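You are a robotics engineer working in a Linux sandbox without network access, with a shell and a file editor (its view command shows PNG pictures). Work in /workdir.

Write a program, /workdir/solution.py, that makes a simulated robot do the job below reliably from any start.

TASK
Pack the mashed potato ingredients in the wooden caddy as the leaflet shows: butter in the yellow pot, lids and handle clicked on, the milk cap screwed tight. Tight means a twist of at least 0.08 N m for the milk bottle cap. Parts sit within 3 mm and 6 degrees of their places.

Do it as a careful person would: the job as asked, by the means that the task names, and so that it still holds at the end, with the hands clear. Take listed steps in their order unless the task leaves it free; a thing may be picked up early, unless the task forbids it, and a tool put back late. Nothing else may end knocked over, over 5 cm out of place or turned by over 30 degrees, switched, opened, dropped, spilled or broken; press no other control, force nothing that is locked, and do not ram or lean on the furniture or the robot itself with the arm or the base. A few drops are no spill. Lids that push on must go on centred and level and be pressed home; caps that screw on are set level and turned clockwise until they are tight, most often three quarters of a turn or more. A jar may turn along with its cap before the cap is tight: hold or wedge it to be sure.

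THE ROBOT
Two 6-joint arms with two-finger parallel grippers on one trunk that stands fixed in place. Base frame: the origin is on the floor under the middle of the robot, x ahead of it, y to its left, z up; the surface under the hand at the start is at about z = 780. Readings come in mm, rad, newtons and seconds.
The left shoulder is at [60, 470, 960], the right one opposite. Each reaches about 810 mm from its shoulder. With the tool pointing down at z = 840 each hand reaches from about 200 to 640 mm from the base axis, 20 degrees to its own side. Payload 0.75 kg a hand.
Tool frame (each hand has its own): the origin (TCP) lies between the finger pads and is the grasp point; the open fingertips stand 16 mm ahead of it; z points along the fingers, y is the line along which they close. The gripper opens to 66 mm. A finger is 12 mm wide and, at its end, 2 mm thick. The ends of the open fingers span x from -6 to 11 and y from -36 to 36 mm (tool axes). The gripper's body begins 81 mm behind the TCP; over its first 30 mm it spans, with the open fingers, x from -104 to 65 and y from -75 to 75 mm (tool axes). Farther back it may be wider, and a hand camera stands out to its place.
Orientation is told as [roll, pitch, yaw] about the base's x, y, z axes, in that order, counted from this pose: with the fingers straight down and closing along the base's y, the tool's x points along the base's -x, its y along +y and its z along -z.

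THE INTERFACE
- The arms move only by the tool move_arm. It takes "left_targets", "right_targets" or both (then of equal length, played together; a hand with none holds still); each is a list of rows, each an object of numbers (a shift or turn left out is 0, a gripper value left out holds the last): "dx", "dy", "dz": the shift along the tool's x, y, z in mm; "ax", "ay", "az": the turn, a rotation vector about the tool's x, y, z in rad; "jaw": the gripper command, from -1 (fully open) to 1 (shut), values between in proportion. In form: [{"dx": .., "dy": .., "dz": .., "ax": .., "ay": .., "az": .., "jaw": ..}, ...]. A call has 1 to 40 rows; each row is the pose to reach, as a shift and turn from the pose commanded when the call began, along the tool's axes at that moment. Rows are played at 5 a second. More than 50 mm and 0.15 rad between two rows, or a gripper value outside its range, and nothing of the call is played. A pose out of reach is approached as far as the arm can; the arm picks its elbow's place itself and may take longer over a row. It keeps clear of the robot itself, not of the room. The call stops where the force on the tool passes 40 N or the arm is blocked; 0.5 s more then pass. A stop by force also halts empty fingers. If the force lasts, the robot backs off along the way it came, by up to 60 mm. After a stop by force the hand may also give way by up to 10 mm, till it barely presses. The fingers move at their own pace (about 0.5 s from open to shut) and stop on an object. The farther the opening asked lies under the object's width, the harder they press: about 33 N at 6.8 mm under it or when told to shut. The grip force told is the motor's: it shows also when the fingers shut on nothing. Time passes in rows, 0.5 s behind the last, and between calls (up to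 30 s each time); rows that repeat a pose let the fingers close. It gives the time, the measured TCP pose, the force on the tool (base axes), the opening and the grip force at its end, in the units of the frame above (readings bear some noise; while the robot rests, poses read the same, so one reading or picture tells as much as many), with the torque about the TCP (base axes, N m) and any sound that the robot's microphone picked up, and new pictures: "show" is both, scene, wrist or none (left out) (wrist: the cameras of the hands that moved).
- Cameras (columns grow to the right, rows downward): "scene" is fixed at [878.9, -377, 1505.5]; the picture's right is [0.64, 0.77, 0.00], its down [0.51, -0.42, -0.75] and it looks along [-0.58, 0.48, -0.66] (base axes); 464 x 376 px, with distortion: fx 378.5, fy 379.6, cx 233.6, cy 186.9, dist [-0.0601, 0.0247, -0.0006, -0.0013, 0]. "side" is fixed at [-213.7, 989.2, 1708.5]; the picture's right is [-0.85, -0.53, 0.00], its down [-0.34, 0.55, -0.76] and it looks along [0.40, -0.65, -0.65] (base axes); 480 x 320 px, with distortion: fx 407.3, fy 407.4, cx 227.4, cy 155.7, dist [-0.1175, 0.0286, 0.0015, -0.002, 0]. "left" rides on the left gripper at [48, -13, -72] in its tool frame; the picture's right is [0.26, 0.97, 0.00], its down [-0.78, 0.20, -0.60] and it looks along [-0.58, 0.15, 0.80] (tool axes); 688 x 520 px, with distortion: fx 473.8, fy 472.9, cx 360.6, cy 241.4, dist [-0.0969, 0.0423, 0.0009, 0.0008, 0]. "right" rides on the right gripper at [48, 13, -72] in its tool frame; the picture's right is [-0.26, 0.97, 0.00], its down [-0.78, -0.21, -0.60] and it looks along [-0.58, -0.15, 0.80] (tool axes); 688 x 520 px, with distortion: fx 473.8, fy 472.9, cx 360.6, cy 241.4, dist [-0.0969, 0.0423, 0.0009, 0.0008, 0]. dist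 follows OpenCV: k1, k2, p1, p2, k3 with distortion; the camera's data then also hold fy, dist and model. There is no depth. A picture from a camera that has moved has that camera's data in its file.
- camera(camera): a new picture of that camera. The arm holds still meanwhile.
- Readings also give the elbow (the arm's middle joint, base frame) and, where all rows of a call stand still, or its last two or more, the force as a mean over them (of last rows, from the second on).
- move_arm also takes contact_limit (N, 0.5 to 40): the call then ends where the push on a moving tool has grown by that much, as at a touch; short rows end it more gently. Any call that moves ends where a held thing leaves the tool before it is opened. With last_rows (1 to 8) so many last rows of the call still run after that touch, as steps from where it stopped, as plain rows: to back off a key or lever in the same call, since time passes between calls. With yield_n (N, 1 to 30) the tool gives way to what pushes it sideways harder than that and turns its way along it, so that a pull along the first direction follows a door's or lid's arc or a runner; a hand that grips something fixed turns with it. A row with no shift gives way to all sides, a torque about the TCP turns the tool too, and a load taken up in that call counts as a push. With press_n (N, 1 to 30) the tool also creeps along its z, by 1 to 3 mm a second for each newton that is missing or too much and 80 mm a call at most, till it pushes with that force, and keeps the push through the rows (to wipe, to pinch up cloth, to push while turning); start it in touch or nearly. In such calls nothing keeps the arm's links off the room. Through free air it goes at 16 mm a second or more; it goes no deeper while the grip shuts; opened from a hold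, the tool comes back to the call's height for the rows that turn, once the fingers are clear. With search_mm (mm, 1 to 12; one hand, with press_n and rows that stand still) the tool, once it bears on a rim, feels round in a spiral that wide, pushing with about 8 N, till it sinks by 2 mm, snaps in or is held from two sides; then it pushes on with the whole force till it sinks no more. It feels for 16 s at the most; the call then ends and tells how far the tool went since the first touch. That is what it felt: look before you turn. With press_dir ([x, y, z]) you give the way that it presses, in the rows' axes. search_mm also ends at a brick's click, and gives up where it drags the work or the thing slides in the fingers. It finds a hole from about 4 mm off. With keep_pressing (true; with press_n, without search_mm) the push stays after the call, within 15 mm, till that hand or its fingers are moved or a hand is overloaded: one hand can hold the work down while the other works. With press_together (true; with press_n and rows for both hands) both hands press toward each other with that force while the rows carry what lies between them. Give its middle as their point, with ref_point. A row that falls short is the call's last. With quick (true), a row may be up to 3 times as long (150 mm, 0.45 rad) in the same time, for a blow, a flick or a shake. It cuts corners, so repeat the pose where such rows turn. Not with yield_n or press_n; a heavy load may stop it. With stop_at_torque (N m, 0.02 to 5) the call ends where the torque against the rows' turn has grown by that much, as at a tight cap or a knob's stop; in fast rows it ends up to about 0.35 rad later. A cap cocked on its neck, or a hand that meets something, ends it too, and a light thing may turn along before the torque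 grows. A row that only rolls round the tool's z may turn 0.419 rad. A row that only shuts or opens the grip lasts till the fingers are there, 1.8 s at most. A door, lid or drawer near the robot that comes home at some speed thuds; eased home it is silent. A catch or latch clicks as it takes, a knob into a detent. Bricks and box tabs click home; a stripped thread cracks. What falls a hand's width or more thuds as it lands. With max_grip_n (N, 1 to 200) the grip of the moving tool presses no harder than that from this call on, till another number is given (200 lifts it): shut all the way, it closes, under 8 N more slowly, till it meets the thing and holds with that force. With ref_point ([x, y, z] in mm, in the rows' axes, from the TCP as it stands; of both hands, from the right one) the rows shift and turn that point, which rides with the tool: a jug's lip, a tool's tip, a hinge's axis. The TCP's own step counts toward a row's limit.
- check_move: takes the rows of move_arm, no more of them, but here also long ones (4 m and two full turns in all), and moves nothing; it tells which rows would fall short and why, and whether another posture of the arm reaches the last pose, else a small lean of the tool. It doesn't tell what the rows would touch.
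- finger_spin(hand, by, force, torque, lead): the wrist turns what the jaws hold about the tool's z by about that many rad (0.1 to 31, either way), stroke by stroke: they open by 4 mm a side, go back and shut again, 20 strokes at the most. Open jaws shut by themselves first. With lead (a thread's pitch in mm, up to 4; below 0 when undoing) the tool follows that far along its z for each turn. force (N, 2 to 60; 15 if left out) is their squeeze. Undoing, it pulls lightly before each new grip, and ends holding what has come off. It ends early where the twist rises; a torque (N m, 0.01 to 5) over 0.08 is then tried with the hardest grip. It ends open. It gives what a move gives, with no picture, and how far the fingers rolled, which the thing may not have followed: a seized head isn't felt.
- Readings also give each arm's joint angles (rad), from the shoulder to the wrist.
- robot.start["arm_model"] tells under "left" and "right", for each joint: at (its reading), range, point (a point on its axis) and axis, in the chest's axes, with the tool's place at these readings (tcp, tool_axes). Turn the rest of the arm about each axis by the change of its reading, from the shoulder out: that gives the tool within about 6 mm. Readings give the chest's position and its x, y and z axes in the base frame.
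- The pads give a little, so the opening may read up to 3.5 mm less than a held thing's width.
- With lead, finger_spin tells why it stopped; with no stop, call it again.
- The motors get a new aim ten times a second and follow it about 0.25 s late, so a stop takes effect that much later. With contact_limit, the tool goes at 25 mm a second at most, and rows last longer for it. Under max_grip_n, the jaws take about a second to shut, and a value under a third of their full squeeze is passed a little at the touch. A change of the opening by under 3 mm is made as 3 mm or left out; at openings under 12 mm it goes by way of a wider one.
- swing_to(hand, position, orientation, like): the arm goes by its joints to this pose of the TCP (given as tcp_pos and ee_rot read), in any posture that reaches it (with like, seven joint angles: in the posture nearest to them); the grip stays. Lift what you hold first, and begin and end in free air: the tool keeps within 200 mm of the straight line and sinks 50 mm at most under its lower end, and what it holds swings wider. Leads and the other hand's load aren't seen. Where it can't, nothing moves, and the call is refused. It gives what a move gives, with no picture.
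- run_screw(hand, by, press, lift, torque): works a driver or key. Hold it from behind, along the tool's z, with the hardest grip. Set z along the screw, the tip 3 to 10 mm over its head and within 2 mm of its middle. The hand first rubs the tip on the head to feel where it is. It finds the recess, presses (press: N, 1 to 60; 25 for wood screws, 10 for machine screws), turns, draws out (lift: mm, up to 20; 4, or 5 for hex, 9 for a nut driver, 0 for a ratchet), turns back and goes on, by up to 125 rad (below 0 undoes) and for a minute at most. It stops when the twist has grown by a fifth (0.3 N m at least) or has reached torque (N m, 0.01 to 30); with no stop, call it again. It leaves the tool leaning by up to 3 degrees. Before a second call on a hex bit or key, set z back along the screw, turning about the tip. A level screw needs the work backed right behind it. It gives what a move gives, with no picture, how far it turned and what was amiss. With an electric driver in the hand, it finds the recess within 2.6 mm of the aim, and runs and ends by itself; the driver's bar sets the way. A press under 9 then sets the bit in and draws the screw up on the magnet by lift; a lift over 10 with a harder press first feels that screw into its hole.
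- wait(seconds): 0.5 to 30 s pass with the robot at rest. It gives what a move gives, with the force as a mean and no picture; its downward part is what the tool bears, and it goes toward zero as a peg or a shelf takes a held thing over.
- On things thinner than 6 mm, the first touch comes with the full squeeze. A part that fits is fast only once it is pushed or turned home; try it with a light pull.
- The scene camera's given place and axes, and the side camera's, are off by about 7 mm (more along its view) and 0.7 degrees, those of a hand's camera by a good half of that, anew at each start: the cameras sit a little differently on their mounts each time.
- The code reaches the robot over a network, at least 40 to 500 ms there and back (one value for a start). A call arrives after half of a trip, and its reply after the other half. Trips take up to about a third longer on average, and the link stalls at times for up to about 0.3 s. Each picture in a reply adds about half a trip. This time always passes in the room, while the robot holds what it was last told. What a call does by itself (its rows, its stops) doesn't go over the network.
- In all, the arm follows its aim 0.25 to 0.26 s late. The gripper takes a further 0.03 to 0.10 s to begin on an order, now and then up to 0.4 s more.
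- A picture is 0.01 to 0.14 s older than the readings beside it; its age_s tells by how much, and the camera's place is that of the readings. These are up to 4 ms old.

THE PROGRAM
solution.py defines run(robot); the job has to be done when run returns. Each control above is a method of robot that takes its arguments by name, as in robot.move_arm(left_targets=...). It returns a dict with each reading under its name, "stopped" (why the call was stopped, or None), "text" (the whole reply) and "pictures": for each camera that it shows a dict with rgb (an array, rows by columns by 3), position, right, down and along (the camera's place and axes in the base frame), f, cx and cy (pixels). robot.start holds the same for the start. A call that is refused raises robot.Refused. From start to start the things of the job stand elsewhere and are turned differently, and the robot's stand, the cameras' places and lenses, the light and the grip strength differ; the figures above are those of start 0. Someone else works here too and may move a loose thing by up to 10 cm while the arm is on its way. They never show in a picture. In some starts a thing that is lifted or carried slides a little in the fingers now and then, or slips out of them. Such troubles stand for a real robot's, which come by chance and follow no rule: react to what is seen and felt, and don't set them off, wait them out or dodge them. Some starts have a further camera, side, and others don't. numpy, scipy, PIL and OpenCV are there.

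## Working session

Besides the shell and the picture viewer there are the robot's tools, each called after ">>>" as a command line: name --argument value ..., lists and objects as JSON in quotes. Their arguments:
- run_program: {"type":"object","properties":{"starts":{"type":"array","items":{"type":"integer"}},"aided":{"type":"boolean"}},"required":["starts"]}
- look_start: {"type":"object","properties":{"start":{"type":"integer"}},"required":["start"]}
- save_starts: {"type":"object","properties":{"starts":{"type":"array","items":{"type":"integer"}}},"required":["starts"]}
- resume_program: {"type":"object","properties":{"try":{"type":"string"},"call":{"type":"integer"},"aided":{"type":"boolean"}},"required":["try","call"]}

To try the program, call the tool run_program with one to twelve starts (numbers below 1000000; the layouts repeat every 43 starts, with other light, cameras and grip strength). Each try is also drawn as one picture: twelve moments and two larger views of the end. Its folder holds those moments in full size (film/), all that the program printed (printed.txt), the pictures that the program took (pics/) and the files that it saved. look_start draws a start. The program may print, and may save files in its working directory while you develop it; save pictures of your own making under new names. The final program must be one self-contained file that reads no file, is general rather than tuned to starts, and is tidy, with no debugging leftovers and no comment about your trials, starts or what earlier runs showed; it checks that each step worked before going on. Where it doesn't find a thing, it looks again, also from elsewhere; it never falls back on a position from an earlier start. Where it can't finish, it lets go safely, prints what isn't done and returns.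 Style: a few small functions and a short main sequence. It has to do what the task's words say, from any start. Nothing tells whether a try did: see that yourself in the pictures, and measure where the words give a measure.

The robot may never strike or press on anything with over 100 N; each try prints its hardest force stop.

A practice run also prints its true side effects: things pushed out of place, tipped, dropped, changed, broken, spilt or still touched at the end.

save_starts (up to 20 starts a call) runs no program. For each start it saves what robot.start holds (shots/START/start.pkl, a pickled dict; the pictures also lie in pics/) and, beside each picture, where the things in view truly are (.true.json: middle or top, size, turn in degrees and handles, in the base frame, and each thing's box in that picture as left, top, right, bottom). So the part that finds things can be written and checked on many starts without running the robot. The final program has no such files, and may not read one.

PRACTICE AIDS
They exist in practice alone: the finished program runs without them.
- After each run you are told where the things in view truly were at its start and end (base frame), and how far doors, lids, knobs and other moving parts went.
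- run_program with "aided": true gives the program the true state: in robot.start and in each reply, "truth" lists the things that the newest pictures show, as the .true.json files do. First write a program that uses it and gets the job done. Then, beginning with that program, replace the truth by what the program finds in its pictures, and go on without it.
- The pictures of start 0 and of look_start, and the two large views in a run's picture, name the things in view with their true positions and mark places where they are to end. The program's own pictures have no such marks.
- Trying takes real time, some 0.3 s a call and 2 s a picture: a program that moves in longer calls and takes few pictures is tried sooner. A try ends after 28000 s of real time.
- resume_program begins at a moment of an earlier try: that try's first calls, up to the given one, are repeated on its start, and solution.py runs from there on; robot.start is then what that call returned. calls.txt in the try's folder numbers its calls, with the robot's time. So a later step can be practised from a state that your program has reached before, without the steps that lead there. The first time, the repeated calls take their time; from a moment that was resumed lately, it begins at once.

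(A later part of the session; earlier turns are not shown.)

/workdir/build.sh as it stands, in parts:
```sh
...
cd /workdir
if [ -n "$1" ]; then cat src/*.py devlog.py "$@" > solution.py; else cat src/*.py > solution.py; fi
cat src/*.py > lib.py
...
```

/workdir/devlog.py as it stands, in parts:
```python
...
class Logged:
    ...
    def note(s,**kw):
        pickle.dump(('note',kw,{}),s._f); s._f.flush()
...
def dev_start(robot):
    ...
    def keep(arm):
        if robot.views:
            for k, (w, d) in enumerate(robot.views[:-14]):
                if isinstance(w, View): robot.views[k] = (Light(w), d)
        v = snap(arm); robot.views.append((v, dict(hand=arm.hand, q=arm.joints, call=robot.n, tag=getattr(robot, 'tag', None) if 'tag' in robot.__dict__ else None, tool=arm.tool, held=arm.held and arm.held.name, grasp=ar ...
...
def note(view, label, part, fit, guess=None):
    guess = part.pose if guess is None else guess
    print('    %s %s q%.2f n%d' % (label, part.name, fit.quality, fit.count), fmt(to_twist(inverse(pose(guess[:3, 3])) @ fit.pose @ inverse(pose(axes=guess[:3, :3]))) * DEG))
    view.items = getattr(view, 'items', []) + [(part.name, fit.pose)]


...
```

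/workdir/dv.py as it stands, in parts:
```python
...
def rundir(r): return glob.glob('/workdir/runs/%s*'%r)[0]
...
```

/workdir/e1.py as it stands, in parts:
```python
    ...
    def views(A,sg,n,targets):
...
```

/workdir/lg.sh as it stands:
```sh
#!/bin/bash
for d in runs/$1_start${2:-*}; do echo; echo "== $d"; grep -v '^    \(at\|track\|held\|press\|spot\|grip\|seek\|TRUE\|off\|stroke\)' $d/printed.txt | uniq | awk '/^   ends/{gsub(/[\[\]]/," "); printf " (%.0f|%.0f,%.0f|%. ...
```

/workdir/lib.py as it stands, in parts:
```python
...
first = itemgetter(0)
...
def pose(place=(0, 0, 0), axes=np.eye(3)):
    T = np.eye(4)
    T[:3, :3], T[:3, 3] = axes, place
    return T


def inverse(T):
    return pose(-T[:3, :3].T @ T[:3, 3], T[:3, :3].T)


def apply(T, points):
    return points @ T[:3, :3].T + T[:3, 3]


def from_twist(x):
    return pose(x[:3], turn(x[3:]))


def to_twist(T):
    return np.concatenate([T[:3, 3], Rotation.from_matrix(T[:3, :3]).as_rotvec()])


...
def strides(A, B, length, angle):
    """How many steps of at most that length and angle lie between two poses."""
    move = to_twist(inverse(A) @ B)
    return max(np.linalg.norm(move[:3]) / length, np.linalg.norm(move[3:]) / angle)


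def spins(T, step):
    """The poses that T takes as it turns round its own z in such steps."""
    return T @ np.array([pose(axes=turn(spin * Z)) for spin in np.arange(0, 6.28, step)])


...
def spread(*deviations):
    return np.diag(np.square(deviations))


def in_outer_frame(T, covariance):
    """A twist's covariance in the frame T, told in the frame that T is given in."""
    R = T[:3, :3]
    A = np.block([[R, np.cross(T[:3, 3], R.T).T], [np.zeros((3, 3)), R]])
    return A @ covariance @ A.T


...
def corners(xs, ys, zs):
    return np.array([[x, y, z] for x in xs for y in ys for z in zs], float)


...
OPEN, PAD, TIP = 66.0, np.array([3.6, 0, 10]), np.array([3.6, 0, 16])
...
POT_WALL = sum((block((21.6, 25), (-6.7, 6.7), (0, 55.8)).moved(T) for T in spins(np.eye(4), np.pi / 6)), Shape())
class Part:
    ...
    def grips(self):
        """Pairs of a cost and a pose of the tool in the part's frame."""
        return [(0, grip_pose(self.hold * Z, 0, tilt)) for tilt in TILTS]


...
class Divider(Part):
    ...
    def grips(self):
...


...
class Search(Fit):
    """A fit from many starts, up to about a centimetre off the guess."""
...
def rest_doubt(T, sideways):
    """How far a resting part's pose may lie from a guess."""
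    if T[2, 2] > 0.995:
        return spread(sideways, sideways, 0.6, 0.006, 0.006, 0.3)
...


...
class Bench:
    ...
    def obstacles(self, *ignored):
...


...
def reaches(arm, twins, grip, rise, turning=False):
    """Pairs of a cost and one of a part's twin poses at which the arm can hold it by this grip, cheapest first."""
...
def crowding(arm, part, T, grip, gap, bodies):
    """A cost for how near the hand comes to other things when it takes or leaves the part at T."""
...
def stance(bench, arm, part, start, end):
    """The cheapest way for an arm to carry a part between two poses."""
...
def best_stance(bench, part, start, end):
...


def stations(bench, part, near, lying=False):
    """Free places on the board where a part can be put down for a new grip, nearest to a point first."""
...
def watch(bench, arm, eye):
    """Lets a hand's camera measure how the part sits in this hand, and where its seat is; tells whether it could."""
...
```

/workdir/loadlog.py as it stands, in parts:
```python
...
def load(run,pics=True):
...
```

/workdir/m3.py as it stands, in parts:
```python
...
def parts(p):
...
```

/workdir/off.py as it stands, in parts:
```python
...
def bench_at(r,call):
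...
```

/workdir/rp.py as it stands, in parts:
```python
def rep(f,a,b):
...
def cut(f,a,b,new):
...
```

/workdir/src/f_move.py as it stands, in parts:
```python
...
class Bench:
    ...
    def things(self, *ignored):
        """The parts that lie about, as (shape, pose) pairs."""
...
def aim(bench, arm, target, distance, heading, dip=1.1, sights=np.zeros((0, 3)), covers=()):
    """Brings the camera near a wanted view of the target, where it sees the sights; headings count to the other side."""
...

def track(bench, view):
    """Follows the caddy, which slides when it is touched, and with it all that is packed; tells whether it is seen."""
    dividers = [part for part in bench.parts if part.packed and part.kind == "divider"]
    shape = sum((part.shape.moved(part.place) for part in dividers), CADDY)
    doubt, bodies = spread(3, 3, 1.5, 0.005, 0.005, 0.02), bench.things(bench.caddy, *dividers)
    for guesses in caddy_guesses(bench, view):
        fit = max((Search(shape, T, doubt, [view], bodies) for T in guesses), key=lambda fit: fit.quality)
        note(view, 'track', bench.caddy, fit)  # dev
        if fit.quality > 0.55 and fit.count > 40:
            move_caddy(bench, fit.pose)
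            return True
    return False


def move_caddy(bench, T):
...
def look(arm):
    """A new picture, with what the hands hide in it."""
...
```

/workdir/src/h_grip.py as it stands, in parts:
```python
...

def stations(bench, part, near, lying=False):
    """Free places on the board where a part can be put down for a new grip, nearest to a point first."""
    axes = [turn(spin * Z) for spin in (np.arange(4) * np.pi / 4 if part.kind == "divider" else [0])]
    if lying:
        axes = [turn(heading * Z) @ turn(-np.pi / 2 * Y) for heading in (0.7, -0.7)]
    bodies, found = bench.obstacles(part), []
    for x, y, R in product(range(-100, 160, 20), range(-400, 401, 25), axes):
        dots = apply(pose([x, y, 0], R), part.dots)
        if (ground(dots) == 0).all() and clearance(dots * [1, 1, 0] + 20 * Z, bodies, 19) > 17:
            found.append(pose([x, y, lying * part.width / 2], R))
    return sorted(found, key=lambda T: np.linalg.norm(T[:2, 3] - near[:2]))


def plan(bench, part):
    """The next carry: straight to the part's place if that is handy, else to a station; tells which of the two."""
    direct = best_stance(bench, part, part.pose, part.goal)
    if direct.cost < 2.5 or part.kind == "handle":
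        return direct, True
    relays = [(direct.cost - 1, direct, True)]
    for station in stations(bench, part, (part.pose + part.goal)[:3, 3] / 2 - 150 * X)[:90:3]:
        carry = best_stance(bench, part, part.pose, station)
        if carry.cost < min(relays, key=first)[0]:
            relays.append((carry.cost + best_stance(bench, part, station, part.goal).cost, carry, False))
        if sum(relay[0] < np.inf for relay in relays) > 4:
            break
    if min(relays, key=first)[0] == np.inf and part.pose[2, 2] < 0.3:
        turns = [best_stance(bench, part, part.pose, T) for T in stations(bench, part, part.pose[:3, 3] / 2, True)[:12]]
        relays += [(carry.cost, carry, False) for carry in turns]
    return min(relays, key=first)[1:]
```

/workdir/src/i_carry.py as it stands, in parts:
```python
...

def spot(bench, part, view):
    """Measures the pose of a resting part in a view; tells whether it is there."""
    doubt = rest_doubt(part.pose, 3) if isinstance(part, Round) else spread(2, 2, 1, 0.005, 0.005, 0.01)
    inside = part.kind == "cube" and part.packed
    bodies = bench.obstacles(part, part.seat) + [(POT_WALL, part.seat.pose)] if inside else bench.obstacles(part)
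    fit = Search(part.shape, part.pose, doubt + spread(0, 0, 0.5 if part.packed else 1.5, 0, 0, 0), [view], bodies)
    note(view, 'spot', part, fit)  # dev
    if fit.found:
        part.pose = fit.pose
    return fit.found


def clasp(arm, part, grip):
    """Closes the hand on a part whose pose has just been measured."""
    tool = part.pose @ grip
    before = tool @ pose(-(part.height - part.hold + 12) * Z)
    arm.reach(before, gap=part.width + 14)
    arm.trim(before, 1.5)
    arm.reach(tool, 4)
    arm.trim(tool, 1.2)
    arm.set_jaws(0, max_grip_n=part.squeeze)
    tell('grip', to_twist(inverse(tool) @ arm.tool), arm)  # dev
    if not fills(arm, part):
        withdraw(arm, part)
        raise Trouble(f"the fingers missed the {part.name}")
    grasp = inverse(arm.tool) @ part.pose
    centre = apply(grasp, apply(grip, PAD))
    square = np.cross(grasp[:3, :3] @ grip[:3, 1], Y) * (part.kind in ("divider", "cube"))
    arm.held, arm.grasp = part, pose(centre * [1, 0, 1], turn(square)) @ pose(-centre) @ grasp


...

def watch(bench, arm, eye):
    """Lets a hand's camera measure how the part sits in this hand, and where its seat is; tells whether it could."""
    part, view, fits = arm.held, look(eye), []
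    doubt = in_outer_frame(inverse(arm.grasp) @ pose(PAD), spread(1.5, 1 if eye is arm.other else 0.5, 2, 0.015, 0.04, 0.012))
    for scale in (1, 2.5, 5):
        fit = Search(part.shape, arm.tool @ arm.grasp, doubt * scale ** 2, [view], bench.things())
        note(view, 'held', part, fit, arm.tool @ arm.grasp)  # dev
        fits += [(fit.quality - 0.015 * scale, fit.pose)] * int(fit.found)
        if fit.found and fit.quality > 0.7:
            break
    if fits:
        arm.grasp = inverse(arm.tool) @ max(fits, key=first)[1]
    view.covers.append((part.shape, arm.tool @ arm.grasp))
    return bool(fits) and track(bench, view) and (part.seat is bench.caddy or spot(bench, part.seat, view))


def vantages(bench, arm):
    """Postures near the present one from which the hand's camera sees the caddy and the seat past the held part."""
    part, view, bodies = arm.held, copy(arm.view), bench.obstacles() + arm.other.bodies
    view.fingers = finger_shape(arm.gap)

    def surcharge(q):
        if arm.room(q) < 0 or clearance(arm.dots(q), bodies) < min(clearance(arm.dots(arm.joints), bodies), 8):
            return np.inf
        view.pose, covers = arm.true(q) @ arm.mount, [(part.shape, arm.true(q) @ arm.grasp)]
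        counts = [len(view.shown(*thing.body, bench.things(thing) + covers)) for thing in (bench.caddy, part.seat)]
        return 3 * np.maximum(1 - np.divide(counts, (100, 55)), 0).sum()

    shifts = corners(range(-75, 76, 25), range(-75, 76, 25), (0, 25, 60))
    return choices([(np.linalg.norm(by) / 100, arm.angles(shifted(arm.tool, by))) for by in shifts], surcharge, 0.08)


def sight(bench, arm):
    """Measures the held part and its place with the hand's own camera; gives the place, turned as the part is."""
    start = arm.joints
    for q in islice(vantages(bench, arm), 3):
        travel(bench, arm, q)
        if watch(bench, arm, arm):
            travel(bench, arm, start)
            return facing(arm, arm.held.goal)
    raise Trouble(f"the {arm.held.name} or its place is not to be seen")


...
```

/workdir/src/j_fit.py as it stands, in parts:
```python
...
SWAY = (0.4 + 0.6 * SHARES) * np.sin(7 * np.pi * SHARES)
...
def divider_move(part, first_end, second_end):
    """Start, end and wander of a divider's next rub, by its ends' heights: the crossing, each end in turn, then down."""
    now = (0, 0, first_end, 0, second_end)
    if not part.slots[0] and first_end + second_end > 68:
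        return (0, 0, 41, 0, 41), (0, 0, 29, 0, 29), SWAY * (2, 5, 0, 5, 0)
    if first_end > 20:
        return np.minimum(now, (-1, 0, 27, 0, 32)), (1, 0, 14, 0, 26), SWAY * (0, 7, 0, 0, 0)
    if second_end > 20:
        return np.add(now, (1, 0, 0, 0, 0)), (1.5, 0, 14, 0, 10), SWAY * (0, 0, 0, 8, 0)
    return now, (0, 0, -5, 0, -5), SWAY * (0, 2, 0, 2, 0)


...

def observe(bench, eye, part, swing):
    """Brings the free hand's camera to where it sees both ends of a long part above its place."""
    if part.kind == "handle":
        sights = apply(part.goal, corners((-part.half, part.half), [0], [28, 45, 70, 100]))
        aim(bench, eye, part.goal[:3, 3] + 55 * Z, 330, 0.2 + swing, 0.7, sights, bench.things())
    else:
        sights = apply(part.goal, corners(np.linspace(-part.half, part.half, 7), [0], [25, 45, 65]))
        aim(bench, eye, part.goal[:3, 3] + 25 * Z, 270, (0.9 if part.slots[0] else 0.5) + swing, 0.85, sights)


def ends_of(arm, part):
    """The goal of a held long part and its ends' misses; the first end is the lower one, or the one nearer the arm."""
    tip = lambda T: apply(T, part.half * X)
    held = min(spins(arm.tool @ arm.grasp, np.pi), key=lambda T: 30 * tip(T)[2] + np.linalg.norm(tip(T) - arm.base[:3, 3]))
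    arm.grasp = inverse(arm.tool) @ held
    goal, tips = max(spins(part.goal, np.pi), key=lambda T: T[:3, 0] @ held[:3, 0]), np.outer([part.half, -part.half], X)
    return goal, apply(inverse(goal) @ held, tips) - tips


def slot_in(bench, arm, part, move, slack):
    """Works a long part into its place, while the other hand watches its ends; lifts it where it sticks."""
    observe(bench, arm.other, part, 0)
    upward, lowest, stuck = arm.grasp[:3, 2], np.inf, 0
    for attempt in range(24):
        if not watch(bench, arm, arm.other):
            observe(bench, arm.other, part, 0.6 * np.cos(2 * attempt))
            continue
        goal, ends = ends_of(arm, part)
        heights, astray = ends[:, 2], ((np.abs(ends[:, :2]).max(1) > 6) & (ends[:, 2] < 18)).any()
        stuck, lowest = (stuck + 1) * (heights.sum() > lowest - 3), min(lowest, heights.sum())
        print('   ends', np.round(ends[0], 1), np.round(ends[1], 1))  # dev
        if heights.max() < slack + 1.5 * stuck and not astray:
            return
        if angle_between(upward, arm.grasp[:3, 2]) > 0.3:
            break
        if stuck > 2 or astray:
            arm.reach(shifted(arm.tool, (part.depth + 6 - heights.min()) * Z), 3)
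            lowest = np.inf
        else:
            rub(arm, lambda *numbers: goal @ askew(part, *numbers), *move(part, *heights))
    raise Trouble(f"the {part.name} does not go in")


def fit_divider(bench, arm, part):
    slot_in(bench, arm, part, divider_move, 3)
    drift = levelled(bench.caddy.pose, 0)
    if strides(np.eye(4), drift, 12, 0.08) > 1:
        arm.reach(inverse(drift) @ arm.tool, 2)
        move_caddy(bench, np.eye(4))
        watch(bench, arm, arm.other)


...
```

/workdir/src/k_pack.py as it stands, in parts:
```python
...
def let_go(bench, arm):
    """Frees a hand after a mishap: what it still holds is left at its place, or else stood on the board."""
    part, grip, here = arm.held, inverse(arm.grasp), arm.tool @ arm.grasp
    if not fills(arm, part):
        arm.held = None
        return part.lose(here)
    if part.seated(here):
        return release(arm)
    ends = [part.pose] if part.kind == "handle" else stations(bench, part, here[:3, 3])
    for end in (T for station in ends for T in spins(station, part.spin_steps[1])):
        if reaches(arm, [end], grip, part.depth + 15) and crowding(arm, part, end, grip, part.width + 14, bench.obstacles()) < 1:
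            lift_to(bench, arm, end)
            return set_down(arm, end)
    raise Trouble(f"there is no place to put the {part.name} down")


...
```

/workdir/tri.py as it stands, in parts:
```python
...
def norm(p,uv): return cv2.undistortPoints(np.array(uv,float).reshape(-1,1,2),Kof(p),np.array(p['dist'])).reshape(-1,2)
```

```bash
cd /workdir && python3 - <<'E'
from dv import *
L=loadlog.load(rundir('039_start3'),False)
for k in range(212,270):
    n,kw,o=L[k]
    rows=kw.get('right_targets') or kw.get('left_targets')
    print(k,'R' if 'right_targets' in kw else 'L',len(rows),kw.get('show'),o['right_tcp_pos'],np.round(o['right_force']),o['right_finger_gap'],o.get('heard'),o['stopped'])
E
python3 s2.py 039_start3 239 264 268 
```

```text
212 R 10 None [508.7, -50.6, 971.1] [-0. -1. -1.] 18.4 None None
213 R 4 None [511.5, -52.5, 969.3] [ 0. -1. -1.] 18.4 None None
214 R 4 None [511.5, -50.5, 970.6] [ 2.  2. -0.] 18.4 None None
215 R 38 None [509.9, -56.4, 965.6] [ 0.  2. -2.] 18.4 None None
216 L 1 wrist [509.9, -56.5, 965.4] [-0.  2. -0.] 18.4 None None
217 R 5 None [512.6, -57.7, 964.9] [ 1.  2. -0.] 18.4 None None
218 R 38 None [513.6, -47.4, 949.5] [ 0.  2. -1.] 18.4 None None
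219 L 1 wrist [513.6, -47.4, 949.6] [ 1.  1. -2.] 18.4 None None
220 R 6 None [513.0, -48.6, 949.9] [-0.  1. -0.] 18.4 None None
221 R 38 None [513.1, -51.3, 944.1] [ 0.  2. -1.] 18.4 None None
222 L 1 wrist [513.3, -51.3, 944.3] [ 2.  2. -3.] 18.4 None None
223 R 13 None [513.4, -52.6, 973.0] [ 1.  0. -2.] 18.4 None None
224 L 1 wrist [513.3, -53.1, 972.6] [-1. -1. -1.] 18.4 None None
225 R 6 None [519.4, -56.7, 974.4] [ 0.  0. -2.] 18.4 None None
226 R 4 None [516.5, -57.1, 973.0] [-0. -1. -2.] 18.4 None None
227 R 38 None [516.0, -59.3, 968.6] [1. 3. 1.] 18.4 None None
228 L 1 wrist [515.9, -59.4, 968.7] [ 0.  3. -0.] 18.4 None None
229 R 7 None [518.7, -60.6, 969.7] [-1. -2. -2.] 18.4 None None
230 R 4 None [517.5, -57.0, 967.6] [ 1.  1. -1.] 18.4 None None
231 R 4 None [518.1, -56.7, 969.0] [ 2.  3. -1.] 18.4 None None
232 R 38 None [516.3, -60.8, 963.8] [-0.  2. -1.] 18.4 None None
233 L 1 wrist [516.3, -60.9, 963.8] [ 0.  2. -2.] 18.4 None None
234 R 8 None [520.0, -62.4, 963.2] [ 0.  1. -1.] 18.4 None None
235 R 38 None [521.7, -53.9, 948.1] [-0.  1. -3.] 18.4 None None
236 L 1 wrist [521.8, -53.9, 948.3] [-0.  1. -1.] 18.4 None None
237 R 6 None [522.1, -54.6, 948.8] [ 2.  2. -0.] 18.4 None None
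238 R 38 None [522.4, -56.8, 940.7] [1. 2. 0.] 18.4 None None
239 L 1 wrist [522.4, -56.9, 940.8] [1. 2. 0.] 18.4 None None
240 L 27 None [522.5, -57.1, 941.0] [-0.  2. -1.] 18.4 None None
241 R 7 None [521.0, -57.4, 938.7] [-1.  2. 12.] 18.4 None None
242 R 2 None [521.1, -57.4, 938.9] [ 0.  1. -2.] 18.4 None None
243 R 7 None [521.1, -57.8, 938.7] [-0.  1. 19.] 18.4 None None
244 R 3 None [521.0, -57.8, 939.2] [3. 3. 0.] 18.4 None None
245 R 7 None [521.0, -58.3, 938.9] [-1.  2. 24.] 18.4 None None
246 R 3 None [521.1, -58.2, 939.0] [ 0.  2. -0.] 18.4 None None
247 R 3 None [522.4, -59.5, 939.1] [1. 1. 0.] 26.4 None None
248 R 11 None [505.5, -74.5, 962.0] [ 0.  0. -1.] 26.4 None None
249 R 3 None [505.6, -74.6, 962.1] [ 1.  2. -0.] 66.0 None None
250 R 3 None [505.4, -74.6, 962.0] [1. 1. 0.] 4.4 None None
251 R 7 None [510.3, -60.4, 968.1] [ 0.  1. -1.] 4.4 None None
252 R 4 None [512.3, -58.3, 970.0] [ 2.  2. -0.] 4.4 None None
253 R 9 None [512.0, -59.0, 959.2] [2. 2. 1.] 4.4 None None
254 R 7 None [511.4, -58.8, 957.6] [-0.  1. 25.] 2.0 None None
255 R 3 None [511.4, -58.8, 958.5] [ 0. -0.  2.] 3.6 None None
256 R 7 None [511.2, -58.8, 956.9] [-2. -1. 32.] 0.8 None None
257 R 3 None [512.1, -59.1, 959.2] [1. 1. 0.] 4.4 None None
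258 R 7 None [511.0, -59.4, 957.1] [-4. -4. 38.] 0.0 None None
259 R 3 None [512.8, -59.2, 958.8] [-1. -1.  4.] 3.6 None None
260 R 7 None [512.1, -59.1, 957.4] [-1. -0.  4.] 0.0 None stopped in row 7 (right hand): the force on the tool passed its limit at 40 N (the readings are from after the stop); the commanded pose is now the measured one
261 R 8 None [511.1, -60.6, 976.9] [-2. -1.  0.] 0.4 None None
262 R 3 None [511.3, -60.5, 977.4] [-1. -0. -1.] 66.0 None None
263 R 3 None [511.1, -60.3, 977.9] [ 1.  0. -1.] 66.0 None None
264 R 27 None [426.2, -130.5, 1010.4] [-1. -1. -1.] 66.0 None None
265 R 1 wrist [426.3, -130.5, 1010.6] [-2. -1. -2.] 66.0 None None
266 R 3 None [426.4, -130.5, 1010.9] [-1. -1. -2.] 66.0 None None
267 R 15 None [506.0, -74.8, 976.1] [-2. -3. -1.] 66.0 None None
268 R 1 wrist [506.1, -74.8, 976.3] [-3. -2. -1.] 66.0 None None
269 R 3 None [506.1, -74.7, 976.5] [-3. -2. -1.] 66.0 None None
3
```

View /workdir/v/a.png

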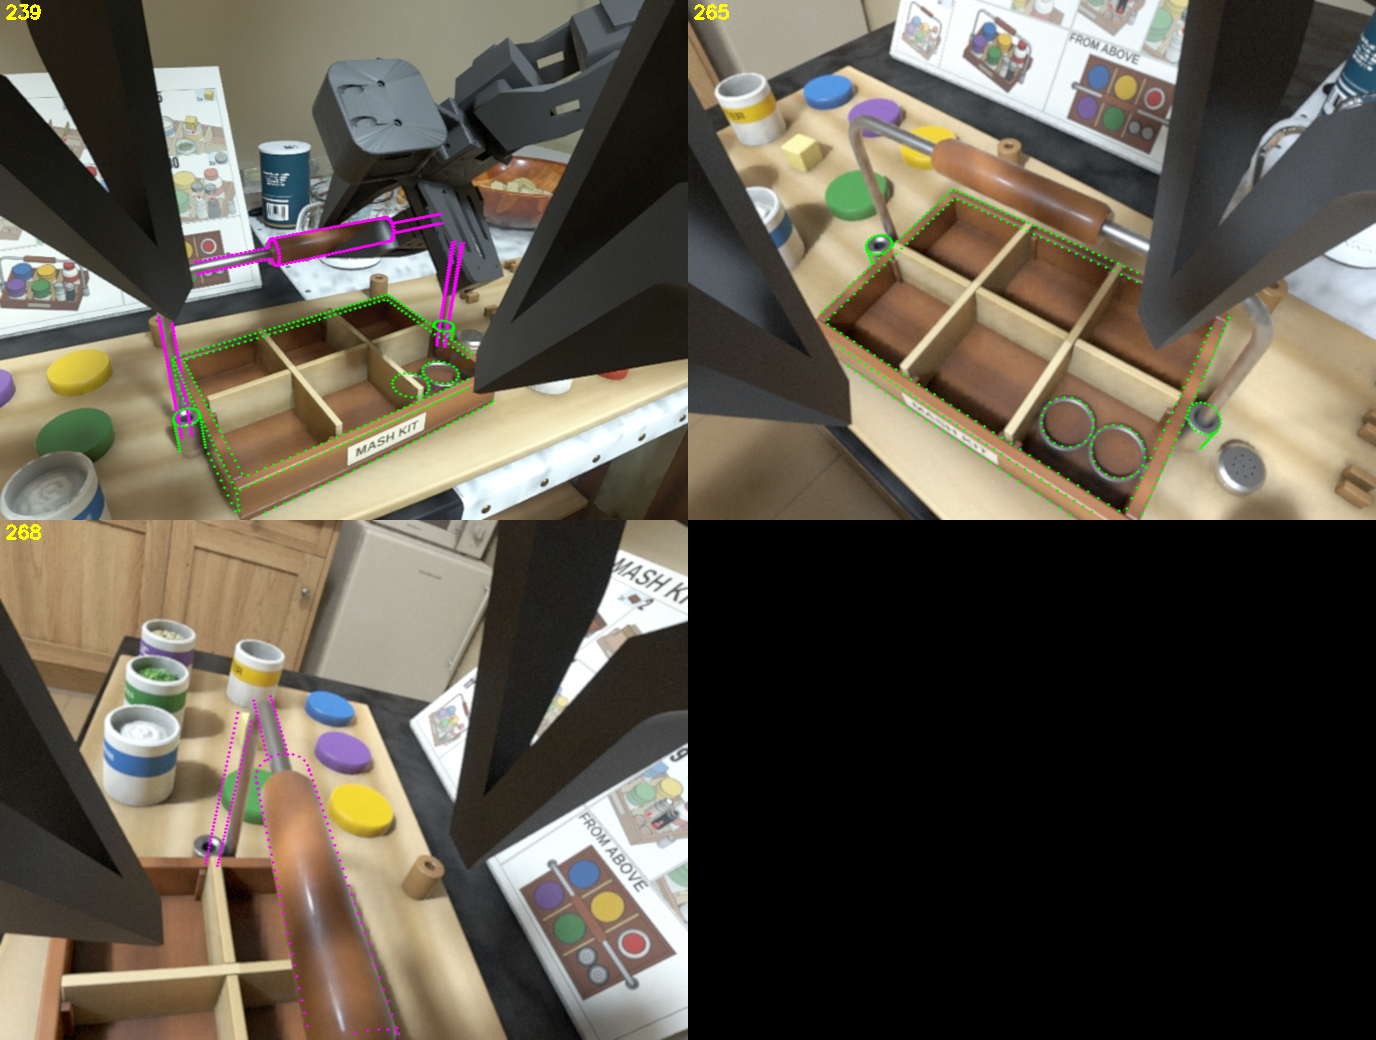

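```bash
cd /workdir
./lg.sh 039 9 | head -40; ./lg.sh 039 3 | head -12; ./lg.sh 039 16; ./lg.sh 039 20; ls runs/039_start9
cat > q1.py <<'E'
from off import *
import time
b=bench_at('039_start9',116)
for p in b.parts: print(p.name, p.pose is not None and np.round(p.pose[:3,3]), p.packed)
p=b.parts[1]
for a in b.arms:
    t=time.time(); c=stance(b,a,p,p.pose,p.goal); print(a.hand,c.cost,time.time()-t, a.base[:3,3])
t=time.time(); S=stations(b,p,(p.pose+p.goal)[:3,3]/2-150*X); print(len(S),time.time()-t)
for s in S[:40]:
    t=time.time(); c1=best_stance(b,p,p.pose,s); c2=best_stance(b,p,s,p.goal)
    print(s[:2,3],round(np.degrees(np.arctan2(s[1,0],s[0,0]))),c1.arm.hand,'%.2f'%c1.cost,c2.arm.hand,'%.2f'%c2.cost,'%.1fs'%(time.time()-t))
E
python3 q1.py
```

```text
== runs/039_start9

long divider right 6.47 tilt 40 t245 call 64 (2|8,44|8,39) (-4|3,10|-2,28) (-8|2,10|2,27) (-7|1,28|-0,45) (-4|4,12|-1,27) (-5|2,15|2,27) (0|0,16|-0,22) (-1|1,14|-0,15) (-2|0,-1|-1,2)
left short divider left inf False t415 call 116
  ! the left short divider is not where it was, or out of reach
left short divider right False cost 0.25 tilt 5 t455 call 120
left short divider right 4.06 tilt 50 t522 call 137 (-1|0,43|-1,51) (-0|0,27|1,25) (-4|-2,23|2,31) (-8|-3,15|4,32) (-7|-4,42|3,59) (-1|1,33|1,34) (-2|-1,15|2,28) (-0|-0,17|2,19) (-2|-1,10|1,27) (-4|-2,9|0,31) (-8|-6,13|3,35)
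  ! the left short divider does not go in
left short divider right 3.51 tilt 40 t750 call 203
  ! the left short divider is not where it was, or out of reach
left short divider right 3.50 tilt 40 t775 call 209
  ! the left short divider is not where it was, or out of reach
left short divider right 3.50 tilt 40 t798 call 215
  ! the left short divider is not where it was, or out of reach
left short divider right 3.50 tilt 40 t820 call 221
  ! the left short divider is not where it was, or out of reach
left short divider right 3.52 tilt 40 t843 call 227
  ! the left short divider is not where it was, or out of reach
left short divider right 3.52 tilt 40 t867 call 233
  ! the left short divider is not where it was, or out of reach
left short divider right 3.49 tilt 40 t889 call 239
  ! the left short divider is not where it was, or out of reach
left short divider right 3.50 tilt 40 t913 call 245
  ! the left short divider is not where it was, or out of reach
left short divider right 3.50 tilt 40 t935 call 251
  ! the left short divider is not where it was, or out of reach
wall 1548 waited 1172 cpu 303 MB 370 calls 257
Traceback (most recent call last):
  File "solution.py", line 1977, in run
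    pack(bench, part)
    ~~~~^^^^^^^^^^^^^
  File "solution.py", line 1779, in pack
    raise Trouble(f"the {part.name} does not come to sit in its place")
<run_path>.Trouble: the left short divider does not come to sit in its place

== runs/039_start3

long divider right 2.46 tilt 25 t224 call 64 (4|3,47|2,45) (0|0,12|-0,21) (1|1,18|-0,15) (-0|1,-1|0,-0)
left short divider right 0.94 tilt 25 t312 call 96 (-1|-0,56|2,58) (-2|-0,36|0,36) (-0|0,35|1,34) (-2|-0,34|0,36) (-1|-1,29|-0,29) (-2|1,18|3,28) (-4|2,15|3,26) (-0|2,12|2,9) (-1|1,-1|2,-2)
right short divider right 0.35 tilt 10 t483 call 156 (-4|-2,52|-0,54) (-0|-0,29|-0,27) (-2|0,16|2,28) (-2|2,11|1,18) (-1|1,-0|1,0)
handle right 2.71 tilt 53 t587 call 190
  extra 205
  extra 207
  extra 209 (-5|6,47|-4,51) (-1|-2,16|-3,31) (-1|-3,8|3,6) (-1|-7,2|1,2) (-1|-3,30|-1,31) (3|-4,25|4,29) (-2|-2,19|3,31) (-2|-2,11|3,8) (-2|-2,0|1,2)
  ! the handle does not snap home
handle right 0.52 tilt 22 t789 call 265

== runs/039_start16

long divider right 0.38 tilt 10 t247 call 65 (1|2,42|3,42) (0|-1,16|-0,28) (1|-0,14|-1,10) (-0|1,-0|0,-0)
left short divider right 0.50 tilt 15 t346 call 94 (-1|-2,55|0,55) (-1|-1,29|-1,27) (-2|0,14|2,26) (-2|-0,14|1,15) (-1|1,-0|1,2)
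right short divider right 0.24 tilt 5 t451 call 123 (-0|0,50|1,50) (-2|0,28|1,27) (-3|1,13|2,24) (-3|2,12|2,15) (-2|2,-1|1,0)
handle right 1.46 tilt 44 t577 call 161
  extra 174
  extra 176
  extra 178 (-8|1,43|-8,52) (1|-1,16|6,26) (0|2,10|7,12) (0|-0,27|6,29) (1|2,15|1,30) (0|-1,8|2,13) (0|-1,1|2,0)
wall 1253 waited 1097 cpu 94 MB 369 calls 210

== runs/039_start20

long divider right 0.36 tilt 10 t222 call 63 (1|2,37|1,36) (-2|-1,10|-2,28) (-4|0,6|3,28) (-4|0,-0|2,28) (-7|1,0|-11,29)
  ! the long divider does not go in
long divider right 0.12 tilt 5 t357 call 107 (-7|4,39|2,37) (-2|-2,16|0,28) (-3|-1,10|-4,22) (-1|-1,16|-3,12) (-1|1,0|-2,1)
left short divider right 1.42 tilt 30 t449 call 139 (-4|-0,50|4,51) (-2|0,30|-0,28) (-2|-0,19|3,24) (-0|2,13|3,13) (0|3,-1|3,-1)
right short divider right 0.23 tilt 5 t552 call 172 (2|-1,58|1,58) (-2|-1,27|-0,26) (-3|1,16|0,26) (-2|0,15|1,16) (-0|0,-0|0,-1)
handle left 0.33 tilt 22 t653 call 204
  extra 219
  extra 221
  extra 223 (-4|-5,38|-1,40) (-1|1,15|-0,32) (-1|1,7|3,12) (-0|0,2|0,2)
wall 1367 waited 1177 cpu 125 MB 368 calls 246
calls.txt
ck_left_short_divider_116.pkl
ck_long_divider_64.pkl
film
film.png
log.pkl
pics
printed.txt
solution.py
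views.pkl
long divider [-13.  -8.   5.] True
left short divider [  52. -280.    0.] False
right short divider [  98. -280.    0.] False
yellow pot [  4. 379.  -0.] False
green pot [-64. 289.   0.] False
blue pot [-65. 205.   1.] False
purple pot [-64. 374.  -0.] False
butter [ 25. 289.  -1.] False
yellow lid [115. 204.  -0.] False
green lid [ 25. 205.  -0.] False
blue lid [ 88. 422.  -1.] False
purple lid [115. 289.  -1.] False
milk bottle [ -56. -195.    1.] False
milk cap [ -70. -265.    0.] False
salt [  62. -449.  -12.] False
pepper [ -89. -465.  -11.] False
salt top [-112.  -63.   -0.] False
pepper top [  11. -458.  -12.] False
handle [145.   0.   0.] False
left inf 0.37863612174987793 [-469.81  412.25  172.91]
right inf 0.7519071102142334 [-401.24 -528.7   176.29]
71 0.8065099716186523
[   0. -225.] 90 right 0.24 left inf 1.7s
[  20. -200.] 45 right 0.23 left inf 1.4s
[  20. -225.] 90 right 0.24 left inf 1.5s
[   0. -250.] 90 right 0.25 left inf 1.5s
[  20. -250.] 90 right 0.25 left inf 1.6s
[  60. -175.] 0 right 0.80 left inf 1.5s
[ -40. -300.] 45 right 0.20 left inf 1.7s
[   0. -275.] 90 right 0.25 left inf 1.9s
[ -20. -300.] 0 right 0.21 left inf 1.4s
[ -20. -300.] 45 right 0.20 left inf 1.4s
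[ -20. -300.] 90 right 0.25 left inf 1.7s
[ -60. -325.] 45 right 0.20 left inf 1.4s
[  20. -275.] 90 right 0.25 left inf 1.6s
[  80. -175.] 0 right 1.08 left inf 1.7s
[   0. -300.] 0 right 0.21 left inf 1.4s
[   0. -300.] 45 right 0.20 left inf 1.3s
[   0. -300.] 90 right 0.26 left inf 1.6s
[ -40. -325.] 45 right 0.20 left inf 1.4s
[ -20. -325.] 45 right 0.20 left inf 1.4s
[ -20. -325.] 90 right 0.26 left inf 1.7s
[ 100. -125.] 45 right 0.95 left inf 1.2s
[  20. -300.] 45 right 0.20 left inf 1.3s
[  20. -300.] 90 right 0.26 left inf 1.6s
[ 100. -100.] 90 left inf left inf 1.1s
[ 100. -175.] 0 right 1.02 left inf 1.4s
[ -60. -350.] 45 right 0.20 left inf 1.5s
[ -60. -350.] 135 right 0.27 left inf 1.8s
[100. -75.] 90 left inf left inf 1.1s
[   0. -325.] 45 right 0.20 left inf 1.4s
[   0. -325.] 90 right 0.26 left inf 1.7s
[100. -50.] 90 left inf left inf 1.2s
[ -40. -350.] 45 right 0.20 left inf 1.4s
[ -40. -350.] 135 right 0.27 left inf 1.7s
[  20. -325.] 90 right 0.26 left inf 1.6s
[ -20. -350.] 45 right 0.21 left inf 1.4s
[100. -25.] 90 left inf left inf 1.7s
[ 120. -100.] 45 right 1.44 left inf 1.1s
[   0. -350.] 135 right 0.26 left inf 1.6s
[100.   0.] 90 left inf left inf 2.5s
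[ -40. -375.] 0 right 0.20 left inf 1.5s
```

```bash
cd /workdir && cat > q1.py <<'E'
from off import *
import time
b=bench_at('039_start9',116)
p=b.parts[1]
print(to_twist(b.caddy.pose), to_twist(b.parts[0].pose), p.goal)
for a in b.arms:
    print(a.hand, a.errors)
    bodies=b.obstacles(p)
    for cost,grip in p.grips():
        d=reaches(a,spins(p.goal,np.pi),grip,p.depth+15)
        s=reaches(a,spins(p.pose,np.pi),grip,25)
        t=np.degrees(np.arctan2(grip[0,2],-grip[2,2]))
        if abs(round(t))%10==0 and abs(apply(grip,PAD)[0]) in (20,50): print(round(apply(grip,PAD)[0]),round(t),'%.2f'%cost,[('%.2f %.2f'%(c,crowding(a,p,T,grip,p.width+7,bodies))) for c,T in d],'|',[('%.2f %.2f'%(c,crowding(a,p,T,grip,p.width+14,bodies))) for c,T in s])
E
python3 q1.py | grep -v '\[\] | \[\]'
```

```text
[-12.89  -7.77  -0.59  -0.     0.    -0.02] [-12.86  -7.75   5.41   0.     0.01   1.55] [[  1.     0.02   0.   -12.23]
 [ -0.02   1.     0.    29.25]
 [ -0.    -0.     1.     5.28]
 [  0.     0.     0.     1.  ]]
left [17.21  9.86 -8.44 -0.   -0.01 -0.02  0.    0.01 -0.    0.01 -0.01 -1.12 -0.53 -1.67  0.   -0.  ]
-50 -60 0.69 ['2.40 inf'] | []
-50 -50 0.69 ['0.92 1.31'] | []
-50 -40 0.69 ['0.66 0.05'] | []
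-50 -30 0.69 ['0.48 0.00'] | []
-50 -20 0.69 ['0.50 0.00'] | []
-50 -10 0.69 ['0.94 0.00'] | []
-50 0 0.69 ['0.03 0.00'] | []
-50 10 0.69 ['0.06 0.00'] | []
-50 20 0.69 ['0.17 0.00'] | []
-50 30 0.69 ['0.36 0.00'] | []
-50 40 0.69 ['0.65 0.00'] | []
-50 50 0.69 ['1.09 0.12'] | []
-20 -50 0.11 ['0.93 inf'] | []
-20 -40 0.11 ['0.65 inf'] | []
-20 -30 0.11 ['0.46 inf'] | []
-20 -20 0.11 ['0.33 0.85'] | []
-20 -10 0.11 ['0.68 0.25'] | []
-20 0 0.11 ['0.57 0.06'] | []
-20 10 0.11 ['0.06 0.00'] | []
-20 20 0.11 ['0.16 0.00'] | []
-20 30 0.11 ['0.35 0.00'] | []
-20 40 0.11 ['0.63 0.00'] | []
-20 50 0.11 ['1.03 0.00'] | []
20 -50 0.11 ['0.99 0.00'] | []
20 -40 0.11 ['0.64 0.00'] | []
20 -30 0.11 ['0.44 0.00'] | []
20 -20 0.11 ['0.32 0.00'] | []
20 -10 0.11 ['0.25 0.00'] | []
20 0 0.11 ['0.54 0.00'] | []
20 10 0.11 ['0.79 0.04'] | []
20 20 0.11 ['0.17 0.17'] | []
20 30 0.11 ['0.33 0.44'] | []
20 40 0.11 ['0.60 inf'] | []
20 50 0.11 ['0.96 inf'] | []
20 60 0.11 ['2.60 inf'] | []
50 -50 0.69 ['1.03 0.38'] | []
50 -40 0.69 ['0.64 0.07'] | []
50 -30 0.69 ['0.44 0.01'] | []
50 -20 0.69 ['0.31 0.00'] | []
50 -10 0.69 ['0.24 0.00'] | []
50 0 0.69 ['0.23 0.00'] | []
50 10 0.69 ['0.81 0.00'] | []
50 20 0.69 ['0.49 0.00'] | []
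50 30 0.69 ['0.34 0.01'] | []
50 40 0.69 ['0.58 inf'] | []
50 50 0.69 ['0.93 inf'] | []
50 60 0.69 ['2.37 inf'] | []
right [-66.27  16.35  -7.87  -0.     0.01  -0.05   0.    -0.02  -0.06  -0.03  -0.04  -0.18   0.52  -0.69   0.     0.  ]
-50 -70 0.69 [] | ['2.39 inf']
-50 -60 0.69 [] | ['1.34 inf']
-50 -50 0.69 [] | ['0.93 inf']
-50 -40 0.69 [] | ['0.64 0.09']
-50 -30 0.69 [] | ['0.43 0.00']
-50 -20 0.69 [] | ['0.32 0.00', '0.49 0.00']
-50 -10 0.69 [] | ['0.15 0.00', '0.35 0.00']
-50 0 0.69 [] | ['0.06 0.00']
-50 10 0.69 [] | ['0.10 0.00']
-50 20 0.69 [] | ['0.22 0.00']
-50 30 0.69 [] | ['0.41 0.19']
-50 40 0.69 [] | ['0.67 inf']
-50 50 0.69 [] | ['0.97 inf']
-50 60 0.69 [] | ['1.35 inf']
-50 70 0.69 [] | ['2.05 inf']
-20 -70 0.11 [] | ['2.24 inf']
-20 -60 0.11 [] | ['1.30 inf']
-20 -50 0.11 [] | ['0.91 inf']
-20 -40 0.11 [] | ['0.62 inf']
-20 -30 0.11 [] | ['0.42 0.00']
-20 -20 0.11 [] | ['0.27 0.00']
-20 -10 0.11 [] | ['0.22 0.00', '0.35 0.00']
-20 0 0.11 [] | ['0.09 0.00', '0.37 0.00']
-20 10 0.11 [] | ['0.10 0.00']
-20 20 0.11 [] | ['0.22 0.00']
-20 30 0.11 [] | ['0.41 0.00']
-20 40 0.11 [] | ['0.66 0.03']
-20 50 0.11 [] | ['0.97 inf']
-20 60 0.11 [] | ['1.36 inf']
-20 70 0.11 [] | ['2.18 inf']
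20 -70 0.11 [] | ['2.04 inf']
20 -60 0.11 [] | ['1.25 inf']
20 -50 0.11 [] | ['0.89 inf']
20 -40 0.11 [] | ['0.62 inf']
20 -30 0.11 [] | ['0.41 0.25']
20 -20 0.11 [] | ['0.26 0.00']
20 -10 0.11 [] | ['0.18 0.00']
20 0 0.11 [] | ['0.18 0.00', '0.44 0.00']
20 10 0.11 [] | ['0.15 0.00', '0.37 0.00']
20 20 0.11 [] | ['0.21 0.00', '1.51 0.00']
20 30 0.11 [] | ['0.39 0.01']
20 40 0.11 [] | ['0.65 0.44']
20 50 0.11 [] | ['0.97 inf']
20 60 0.11 [] | ['1.40 inf']
20 70 0.11 [] | ['2.37 inf']
50 -70 0.69 [] | ['1.90 inf']
50 -60 0.69 [] | ['1.24 inf']
50 -50 0.69 [] | ['0.88 inf']
50 -40 0.69 [] | ['0.61 inf']
50 -30 0.69 [] | ['0.40 0.00']
50 -20 0.69 [] | ['0.25 0.00']
50 -10 0.69 [] | ['0.17 0.00']
50 0 0.69 [] | ['0.15 0.00']
50 10 0.69 [] | ['0.24 0.00', '0.32 0.00']
50 20 0.69 [] | ['0.26 0.00', '0.53 0.00']
50 30 0.69 [] | ['0.40 0.01', '1.62 0.01']
50 40 0.69 [] | ['0.65 inf']
50 50 0.69 [] | ['0.99 inf']
50 60 0.69 [] | ['1.43 inf']
50 70 0.69 [] | ['2.50 inf']
```

```bash
cd /workdir && cat rp.py && python3 - <<'E'
from rp import *
# two-view watch
cut('src/i_carry.py','def watch(bench, arm, eye):','def vantages(bench, arm):','''def watch(bench, arm, views):
    """Measures in views of the hand at rest how the part sits in it, and where its seat is; tells whether it could."""
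    part, guess, fits = arm.held, arm.tool @ arm.grasp, []
    for view in views:
        if not track(bench, view, [(part.shape, guess)]):
            return False
        view.pose = inverse(bench.caddy.pose) @ view.pose
    for view in views:
        view.pose = bench.caddy.pose @ view.pose
    doubt = in_outer_frame(inverse(arm.grasp) @ pose(PAD), spread(1.5, 0.5 if view is arm.view else 1, 2, 0.015, 0.04, 0.012))
    for scale in (1, 2.5, 5):
        fit = Search(part.shape, guess, doubt * scale ** 2, views, bench.things())
        for v in views: note(v, 'held' if v is view else None, part, fit, guess)  # dev
        fits += [(fit.quality - 0.015 * scale, fit.pose)] * int(fit.found)
        if fit.found and fit.quality > 0.7:
            break
    if fits:
        arm.grasp = inverse(arm.tool) @ max(fits, key=first)[1]
    view.covers.append((part.shape, arm.tool @ arm.grasp))
    return bool(fits) and (part.seat is bench.caddy or spot(bench, part.seat, view))


''')
rep('src/i_carry.py','if watch(bench, arm, arm):','if watch(bench, arm, [look(arm)]):')
rep('src/f_move.py','def track(bench, view):','def track(bench, view, covers=()):')
rep('src/f_move.py','bench.things(bench.caddy, *dividers)\n','[*bench.things(bench.caddy, *dividers), *covers]\n')
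rep('devlog.py',"    print('    %s %s q%.2f n%d' % (label","    if label: print('    %s %s q%.2f n%d' % (label")
rep('devlog.py','robot.views[:-14]','robot.views[:-3]')
cut('src/j_fit.py','    if first_end > 20:\n        return np.minimum','    return now, (0, 0, -5, 0, -5)','''    if first_end > 21:
        return np.minimum(now, (-2.5, 0, 27, 0, 32)), (2.5, 0, 17, 0, 28), SWAY * (0, 7, 0, 0, 0)
    if second_end > 21:
        return (2.5, 0, 18, 0, min(second_end + 2, 29)), (4, 0, 16, 0, 13), SWAY * (0, 2, 0, 8, 0)
''')
cut('src/j_fit.py','def observe(bench, eye, part, swing):','def ends_of(arm, part):','''def observe(bench, eye, part, headings):
    """Views of a long part above its place, taken by the free hand's camera along these headings."""
    sights = apply(part.goal, corners(np.linspace(-part.half, part.half, 6), [0], np.linspace(28, part.height + 25, 4)))
    for heading in headings:
        aim(bench, eye, sights.mean(0) - 25 * Z, 245 + 0.55 * part.height, heading, 0.8, sights)
        yield look(eye)


''')
cut('src/j_fit.py','    observe(bench, arm.other, part, 0)\n','        goal, ends = ends_of(arm, part)','''    upward, lowest, stuck, headings = arm.grasp[:3, 2], np.inf, 0, np.array([0.3, 1.3])
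    for attempt in range(24):
        headings = headings[::-1]
        if not watch(bench, arm, list(observe(bench, arm.other, part, headings))):
            headings = np.array([0.3, 1.3]) + 0.5 * np.cos(2 * attempt)
            continue
''')
rep('src/j_fit.py','strides(np.eye(4), drift, 12, 0.08) > 1','strides(np.eye(4), drift, 7, 0.05) > 1')
rep('src/j_fit.py','        watch(bench, arm, arm.other)','        watch(bench, arm, [look(arm.other)])')
# stations
rep('src/h_grip.py','def stations(bench, part, near, lying=False):\n    """Free places on the board where a part can be put down for a new grip, nearest to a point first."""',
'''def stretch(bench, *poses):
    """How far beyond its easy reach the better placed arm has to go for all these poses."""
    return max(min(max(np.linalg.norm((T - arm.base)[:2, 3]) for T in poses) for arm in bench.arms) - 560, 0)


def stations(bench, part, start, end, lying=False):
    """Free places on the board where a part can be put down on its way between two poses, the handiest first."""''')
rep('src/h_grip.py','range(-100, 160, 20)','range(-102, 160, 20)')
rep('src/h_grip.py','bodies, 19) > 17','bodies, 19) > 13')
rep('src/h_grip.py','    return sorted(found, key=lambda T: np.linalg.norm(T[:2, 3] - near[:2]))',
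'''    way = lambda A, B: stretch(bench, A, B) + np.linalg.norm((A - B)[:2, 3]) ** 2 / 2000
    return sorted(found, key=lambda T: way(start, T) + way(T, end))''')
rep('src/h_grip.py','stations(bench, part, (part.pose + part.goal)[:3, 3] / 2 - 150 * X)[:90:3]','stations(bench, part, part.pose, part.goal)[:40]')
rep('src/h_grip.py','stations(bench, part, part.pose[:3, 3] / 2, True)[:12]','stations(bench, part, part.pose, part.goal, True)[:12]')
rep('src/k_pack.py','stations(bench, part, here[:3, 3])','stations(bench, part, here, here)')
# spot for long parts
cut('src/i_carry.py','def spot(bench, part, view):','def clasp(','''def spot(bench, part, view):
    """Measures the pose of a resting part in a view; tells whether it is there."""
    doubt, guesses = rest_doubt(part.pose, 3), [part.pose]
    if not isinstance(part, Round):
        doubt = spread(3, 3, 1, 0.01, 0.005, 0.02)
        guesses += [part.pose @ from_twist([x, y, 0, 0, 0, yaw]) for x, y, yaw in corners((-7, 7), (-12, 0, 12), (-0.1, 0, 0.1))]
    inside = part.kind == "cube" and part.packed
    bodies = bench.obstacles(part, part.seat) + [(POT_WALL, part.seat.pose)] if inside else bench.obstacles(part)
    doubt = doubt + spread(0, 0, 0.5 if part.packed else 1.5, 0, 0, 0)
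    fit = max((Search(part.shape, T, doubt, [view], bodies) for T in guesses), key=lambda fit: fit.quality * fit.found)
    note(view, 'spot', part, fit)  # dev
    if fit.found:
        part.pose = fit.pose
    return fit.found


''')
E
./build.sh t_c.py
cat > q1.py <<'E'
from off import *
import time
b=bench_at('039_start9',116)
move_caddy(b,np.eye(4))
p=b.parts[1]
t=time.time(); S=stations(b,p,p.pose,p.goal); print(len(S),time.time()-t)
for s in S[:12]:
    t=time.time(); c1=best_stance(b,p,p.pose,s); c2=best_stance(b,p,s,p.goal)
    print(s[:2,3],round(np.degrees(np.arctan2(s[1,0],s[0,0]))),c1.arm.hand,'%.2f'%c1.cost,c2.arm.hand,'%.2f'%c2.cost,'%.1fs'%(time.time()-t))
E
python3 q1.py; python3 tr.py
```

```text
def rep(f,a,b):
    f='/workdir/src/'+f if not f.startswith('/') and f[1]=='_' else f
    s=open(f).read(); assert s.count(a)==1,(f,s.count(a),a); open(f,'w').write(s.replace(a,b))
def cut(f,a,b,new):
    f='/workdir/src/'+f; s=open(f).read(); i=s.index(a); j=s.index(b,i) if b else len(s); open(f,'w').write(s[:i]+new+s[j:])
1968 solution.py
0 [318 100] pepper(43,-443,19) cap(-59,-435,2 t23)
1 [368 -50] butter(39,413,28) salt(-59,-477,2 t90) pepper(47,-456,19)
2 [368 100] pepper(-90,-437,19)
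3 [518 -50] salt(55,-472,2 t90) pepper(0,-477,19)
4 [418 -50] butter(26,440,22 t21) blueL(26,348,6) cap(-73,-479,-5)
5 [418 -50] garlic(-78,440,22 t21) salt(31,-449,19) pepper(46,-172,31)
6 [418 -50] 
7 [318   0] garlic(-103,406,28) butter(14,419,28) pepper(-4,-459,19) cap(-61,-446,-5)
8 [468  50] garlic(-94,358,28) salt(91,-165,31) pepper(24,-469,19) cap(-51,-472,-5)
9 [518  50] salt(62,-449,19) pepper(-89,-464,19) blueL(88,425,5 t24)
10 [368   0] salt(-19,-466,19) pepper(47,-466,2 t90)
11 [368   0] salt(48,-167,31) pepper(62,-469,2 t90)
12 [368  50] pepper(-46,-460,19) blueL(115,416,6)
13 [ 518 -100] garlic(-49,400,28) pepper(12,-462,19) cap(-53,-449,-5)
14 [318 -50] pepper(30,-462,19) cap(-47,-451,-5)
15 [318 -50] garlic(-44,412,28) salt(-42,-472,2 t90) pepper(0,-465,19) blueL(105,428,4 t21)
16 [468 -50] garlic(-78,438,23 t23) salt(8,-172,31) pepper(-109,-440,19) blueL(114,425,5 t23)
17 [468   0] garlic(-85,402,28) salt(12,-174,31)
18 [468  50] garlic(-81,416,28) butter(11,413,28) salt(-111,-59,31) pepper(-100,-471,2 t90)
19 [418 -50] pepper(74,-442,19)
20 [368  50] garlic(-52,468,13 t90) butter(170,159,12) salt(-106,-451,19) pepper(-43,-446,19) blueL(118,415,6) cap(44,-169,7)
21 [318 100] garlic(-73,475,13 t90) butter(17,414,28) pepper(10,-456,19) blueL(108,406,6)
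22 [468  50] butter(49,409,28) milk(-34,-465,33) salt(109,-167,31)
23 [368 100] garlic(-97,368,28) cream(18,419,28) butter(47,350,28) pepper(-34,-455,19)
24 [468 -50] pepper(-18,-440,19) blueL(82,382,6)
25 [468  50] pepper(-110,-472,2 t90)
26 [468  50] garlic(-86,401,28) blueL(128,429,4 t20)
27 [468 100] butter(20,409,28) salt(36,-168,31) pepper(101,-476,2 t90)
28 [368 -50] salt(36,-445,19) cap(-70,-458,-5)
29 [368 -50] garlic(-88,405,28) butter(17,410,28) salt(79,-476,2 t90) pepper(3,-444,19) blueL(122,405,6)Traceback (most recent call last):
  File "<stdin>", line 3, in <module>
  File "/workdir/rp.py", line 5, in cut
    f='/workdir/src/'+f; s=open(f).read(); i=s.index(a); j=s.index(b,i) if b else len(s); open(f,'w').write(s[:i]+new+s[j:])
                           ~~~~^^^
FileNotFoundError: [Errno 2] No such file or directory: '/workdir/src/src/i_carry.py'
Traceback (most recent call last):
  File "/workdir/q1.py", line 6, in <module>
    t=time.time(); S=stations(b,p,p.pose,p.goal); print(len(S),time.time()-t)
                     ~~~~~~~~^^^^^^^^^^^^^^^^^^^
  File "/workdir/lib.py", line 1305, in stations
    if lying:
       ^^^^^
ValueError: The truth value of an array with more than one element is ambiguous. Use a.any() or a.all()
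```

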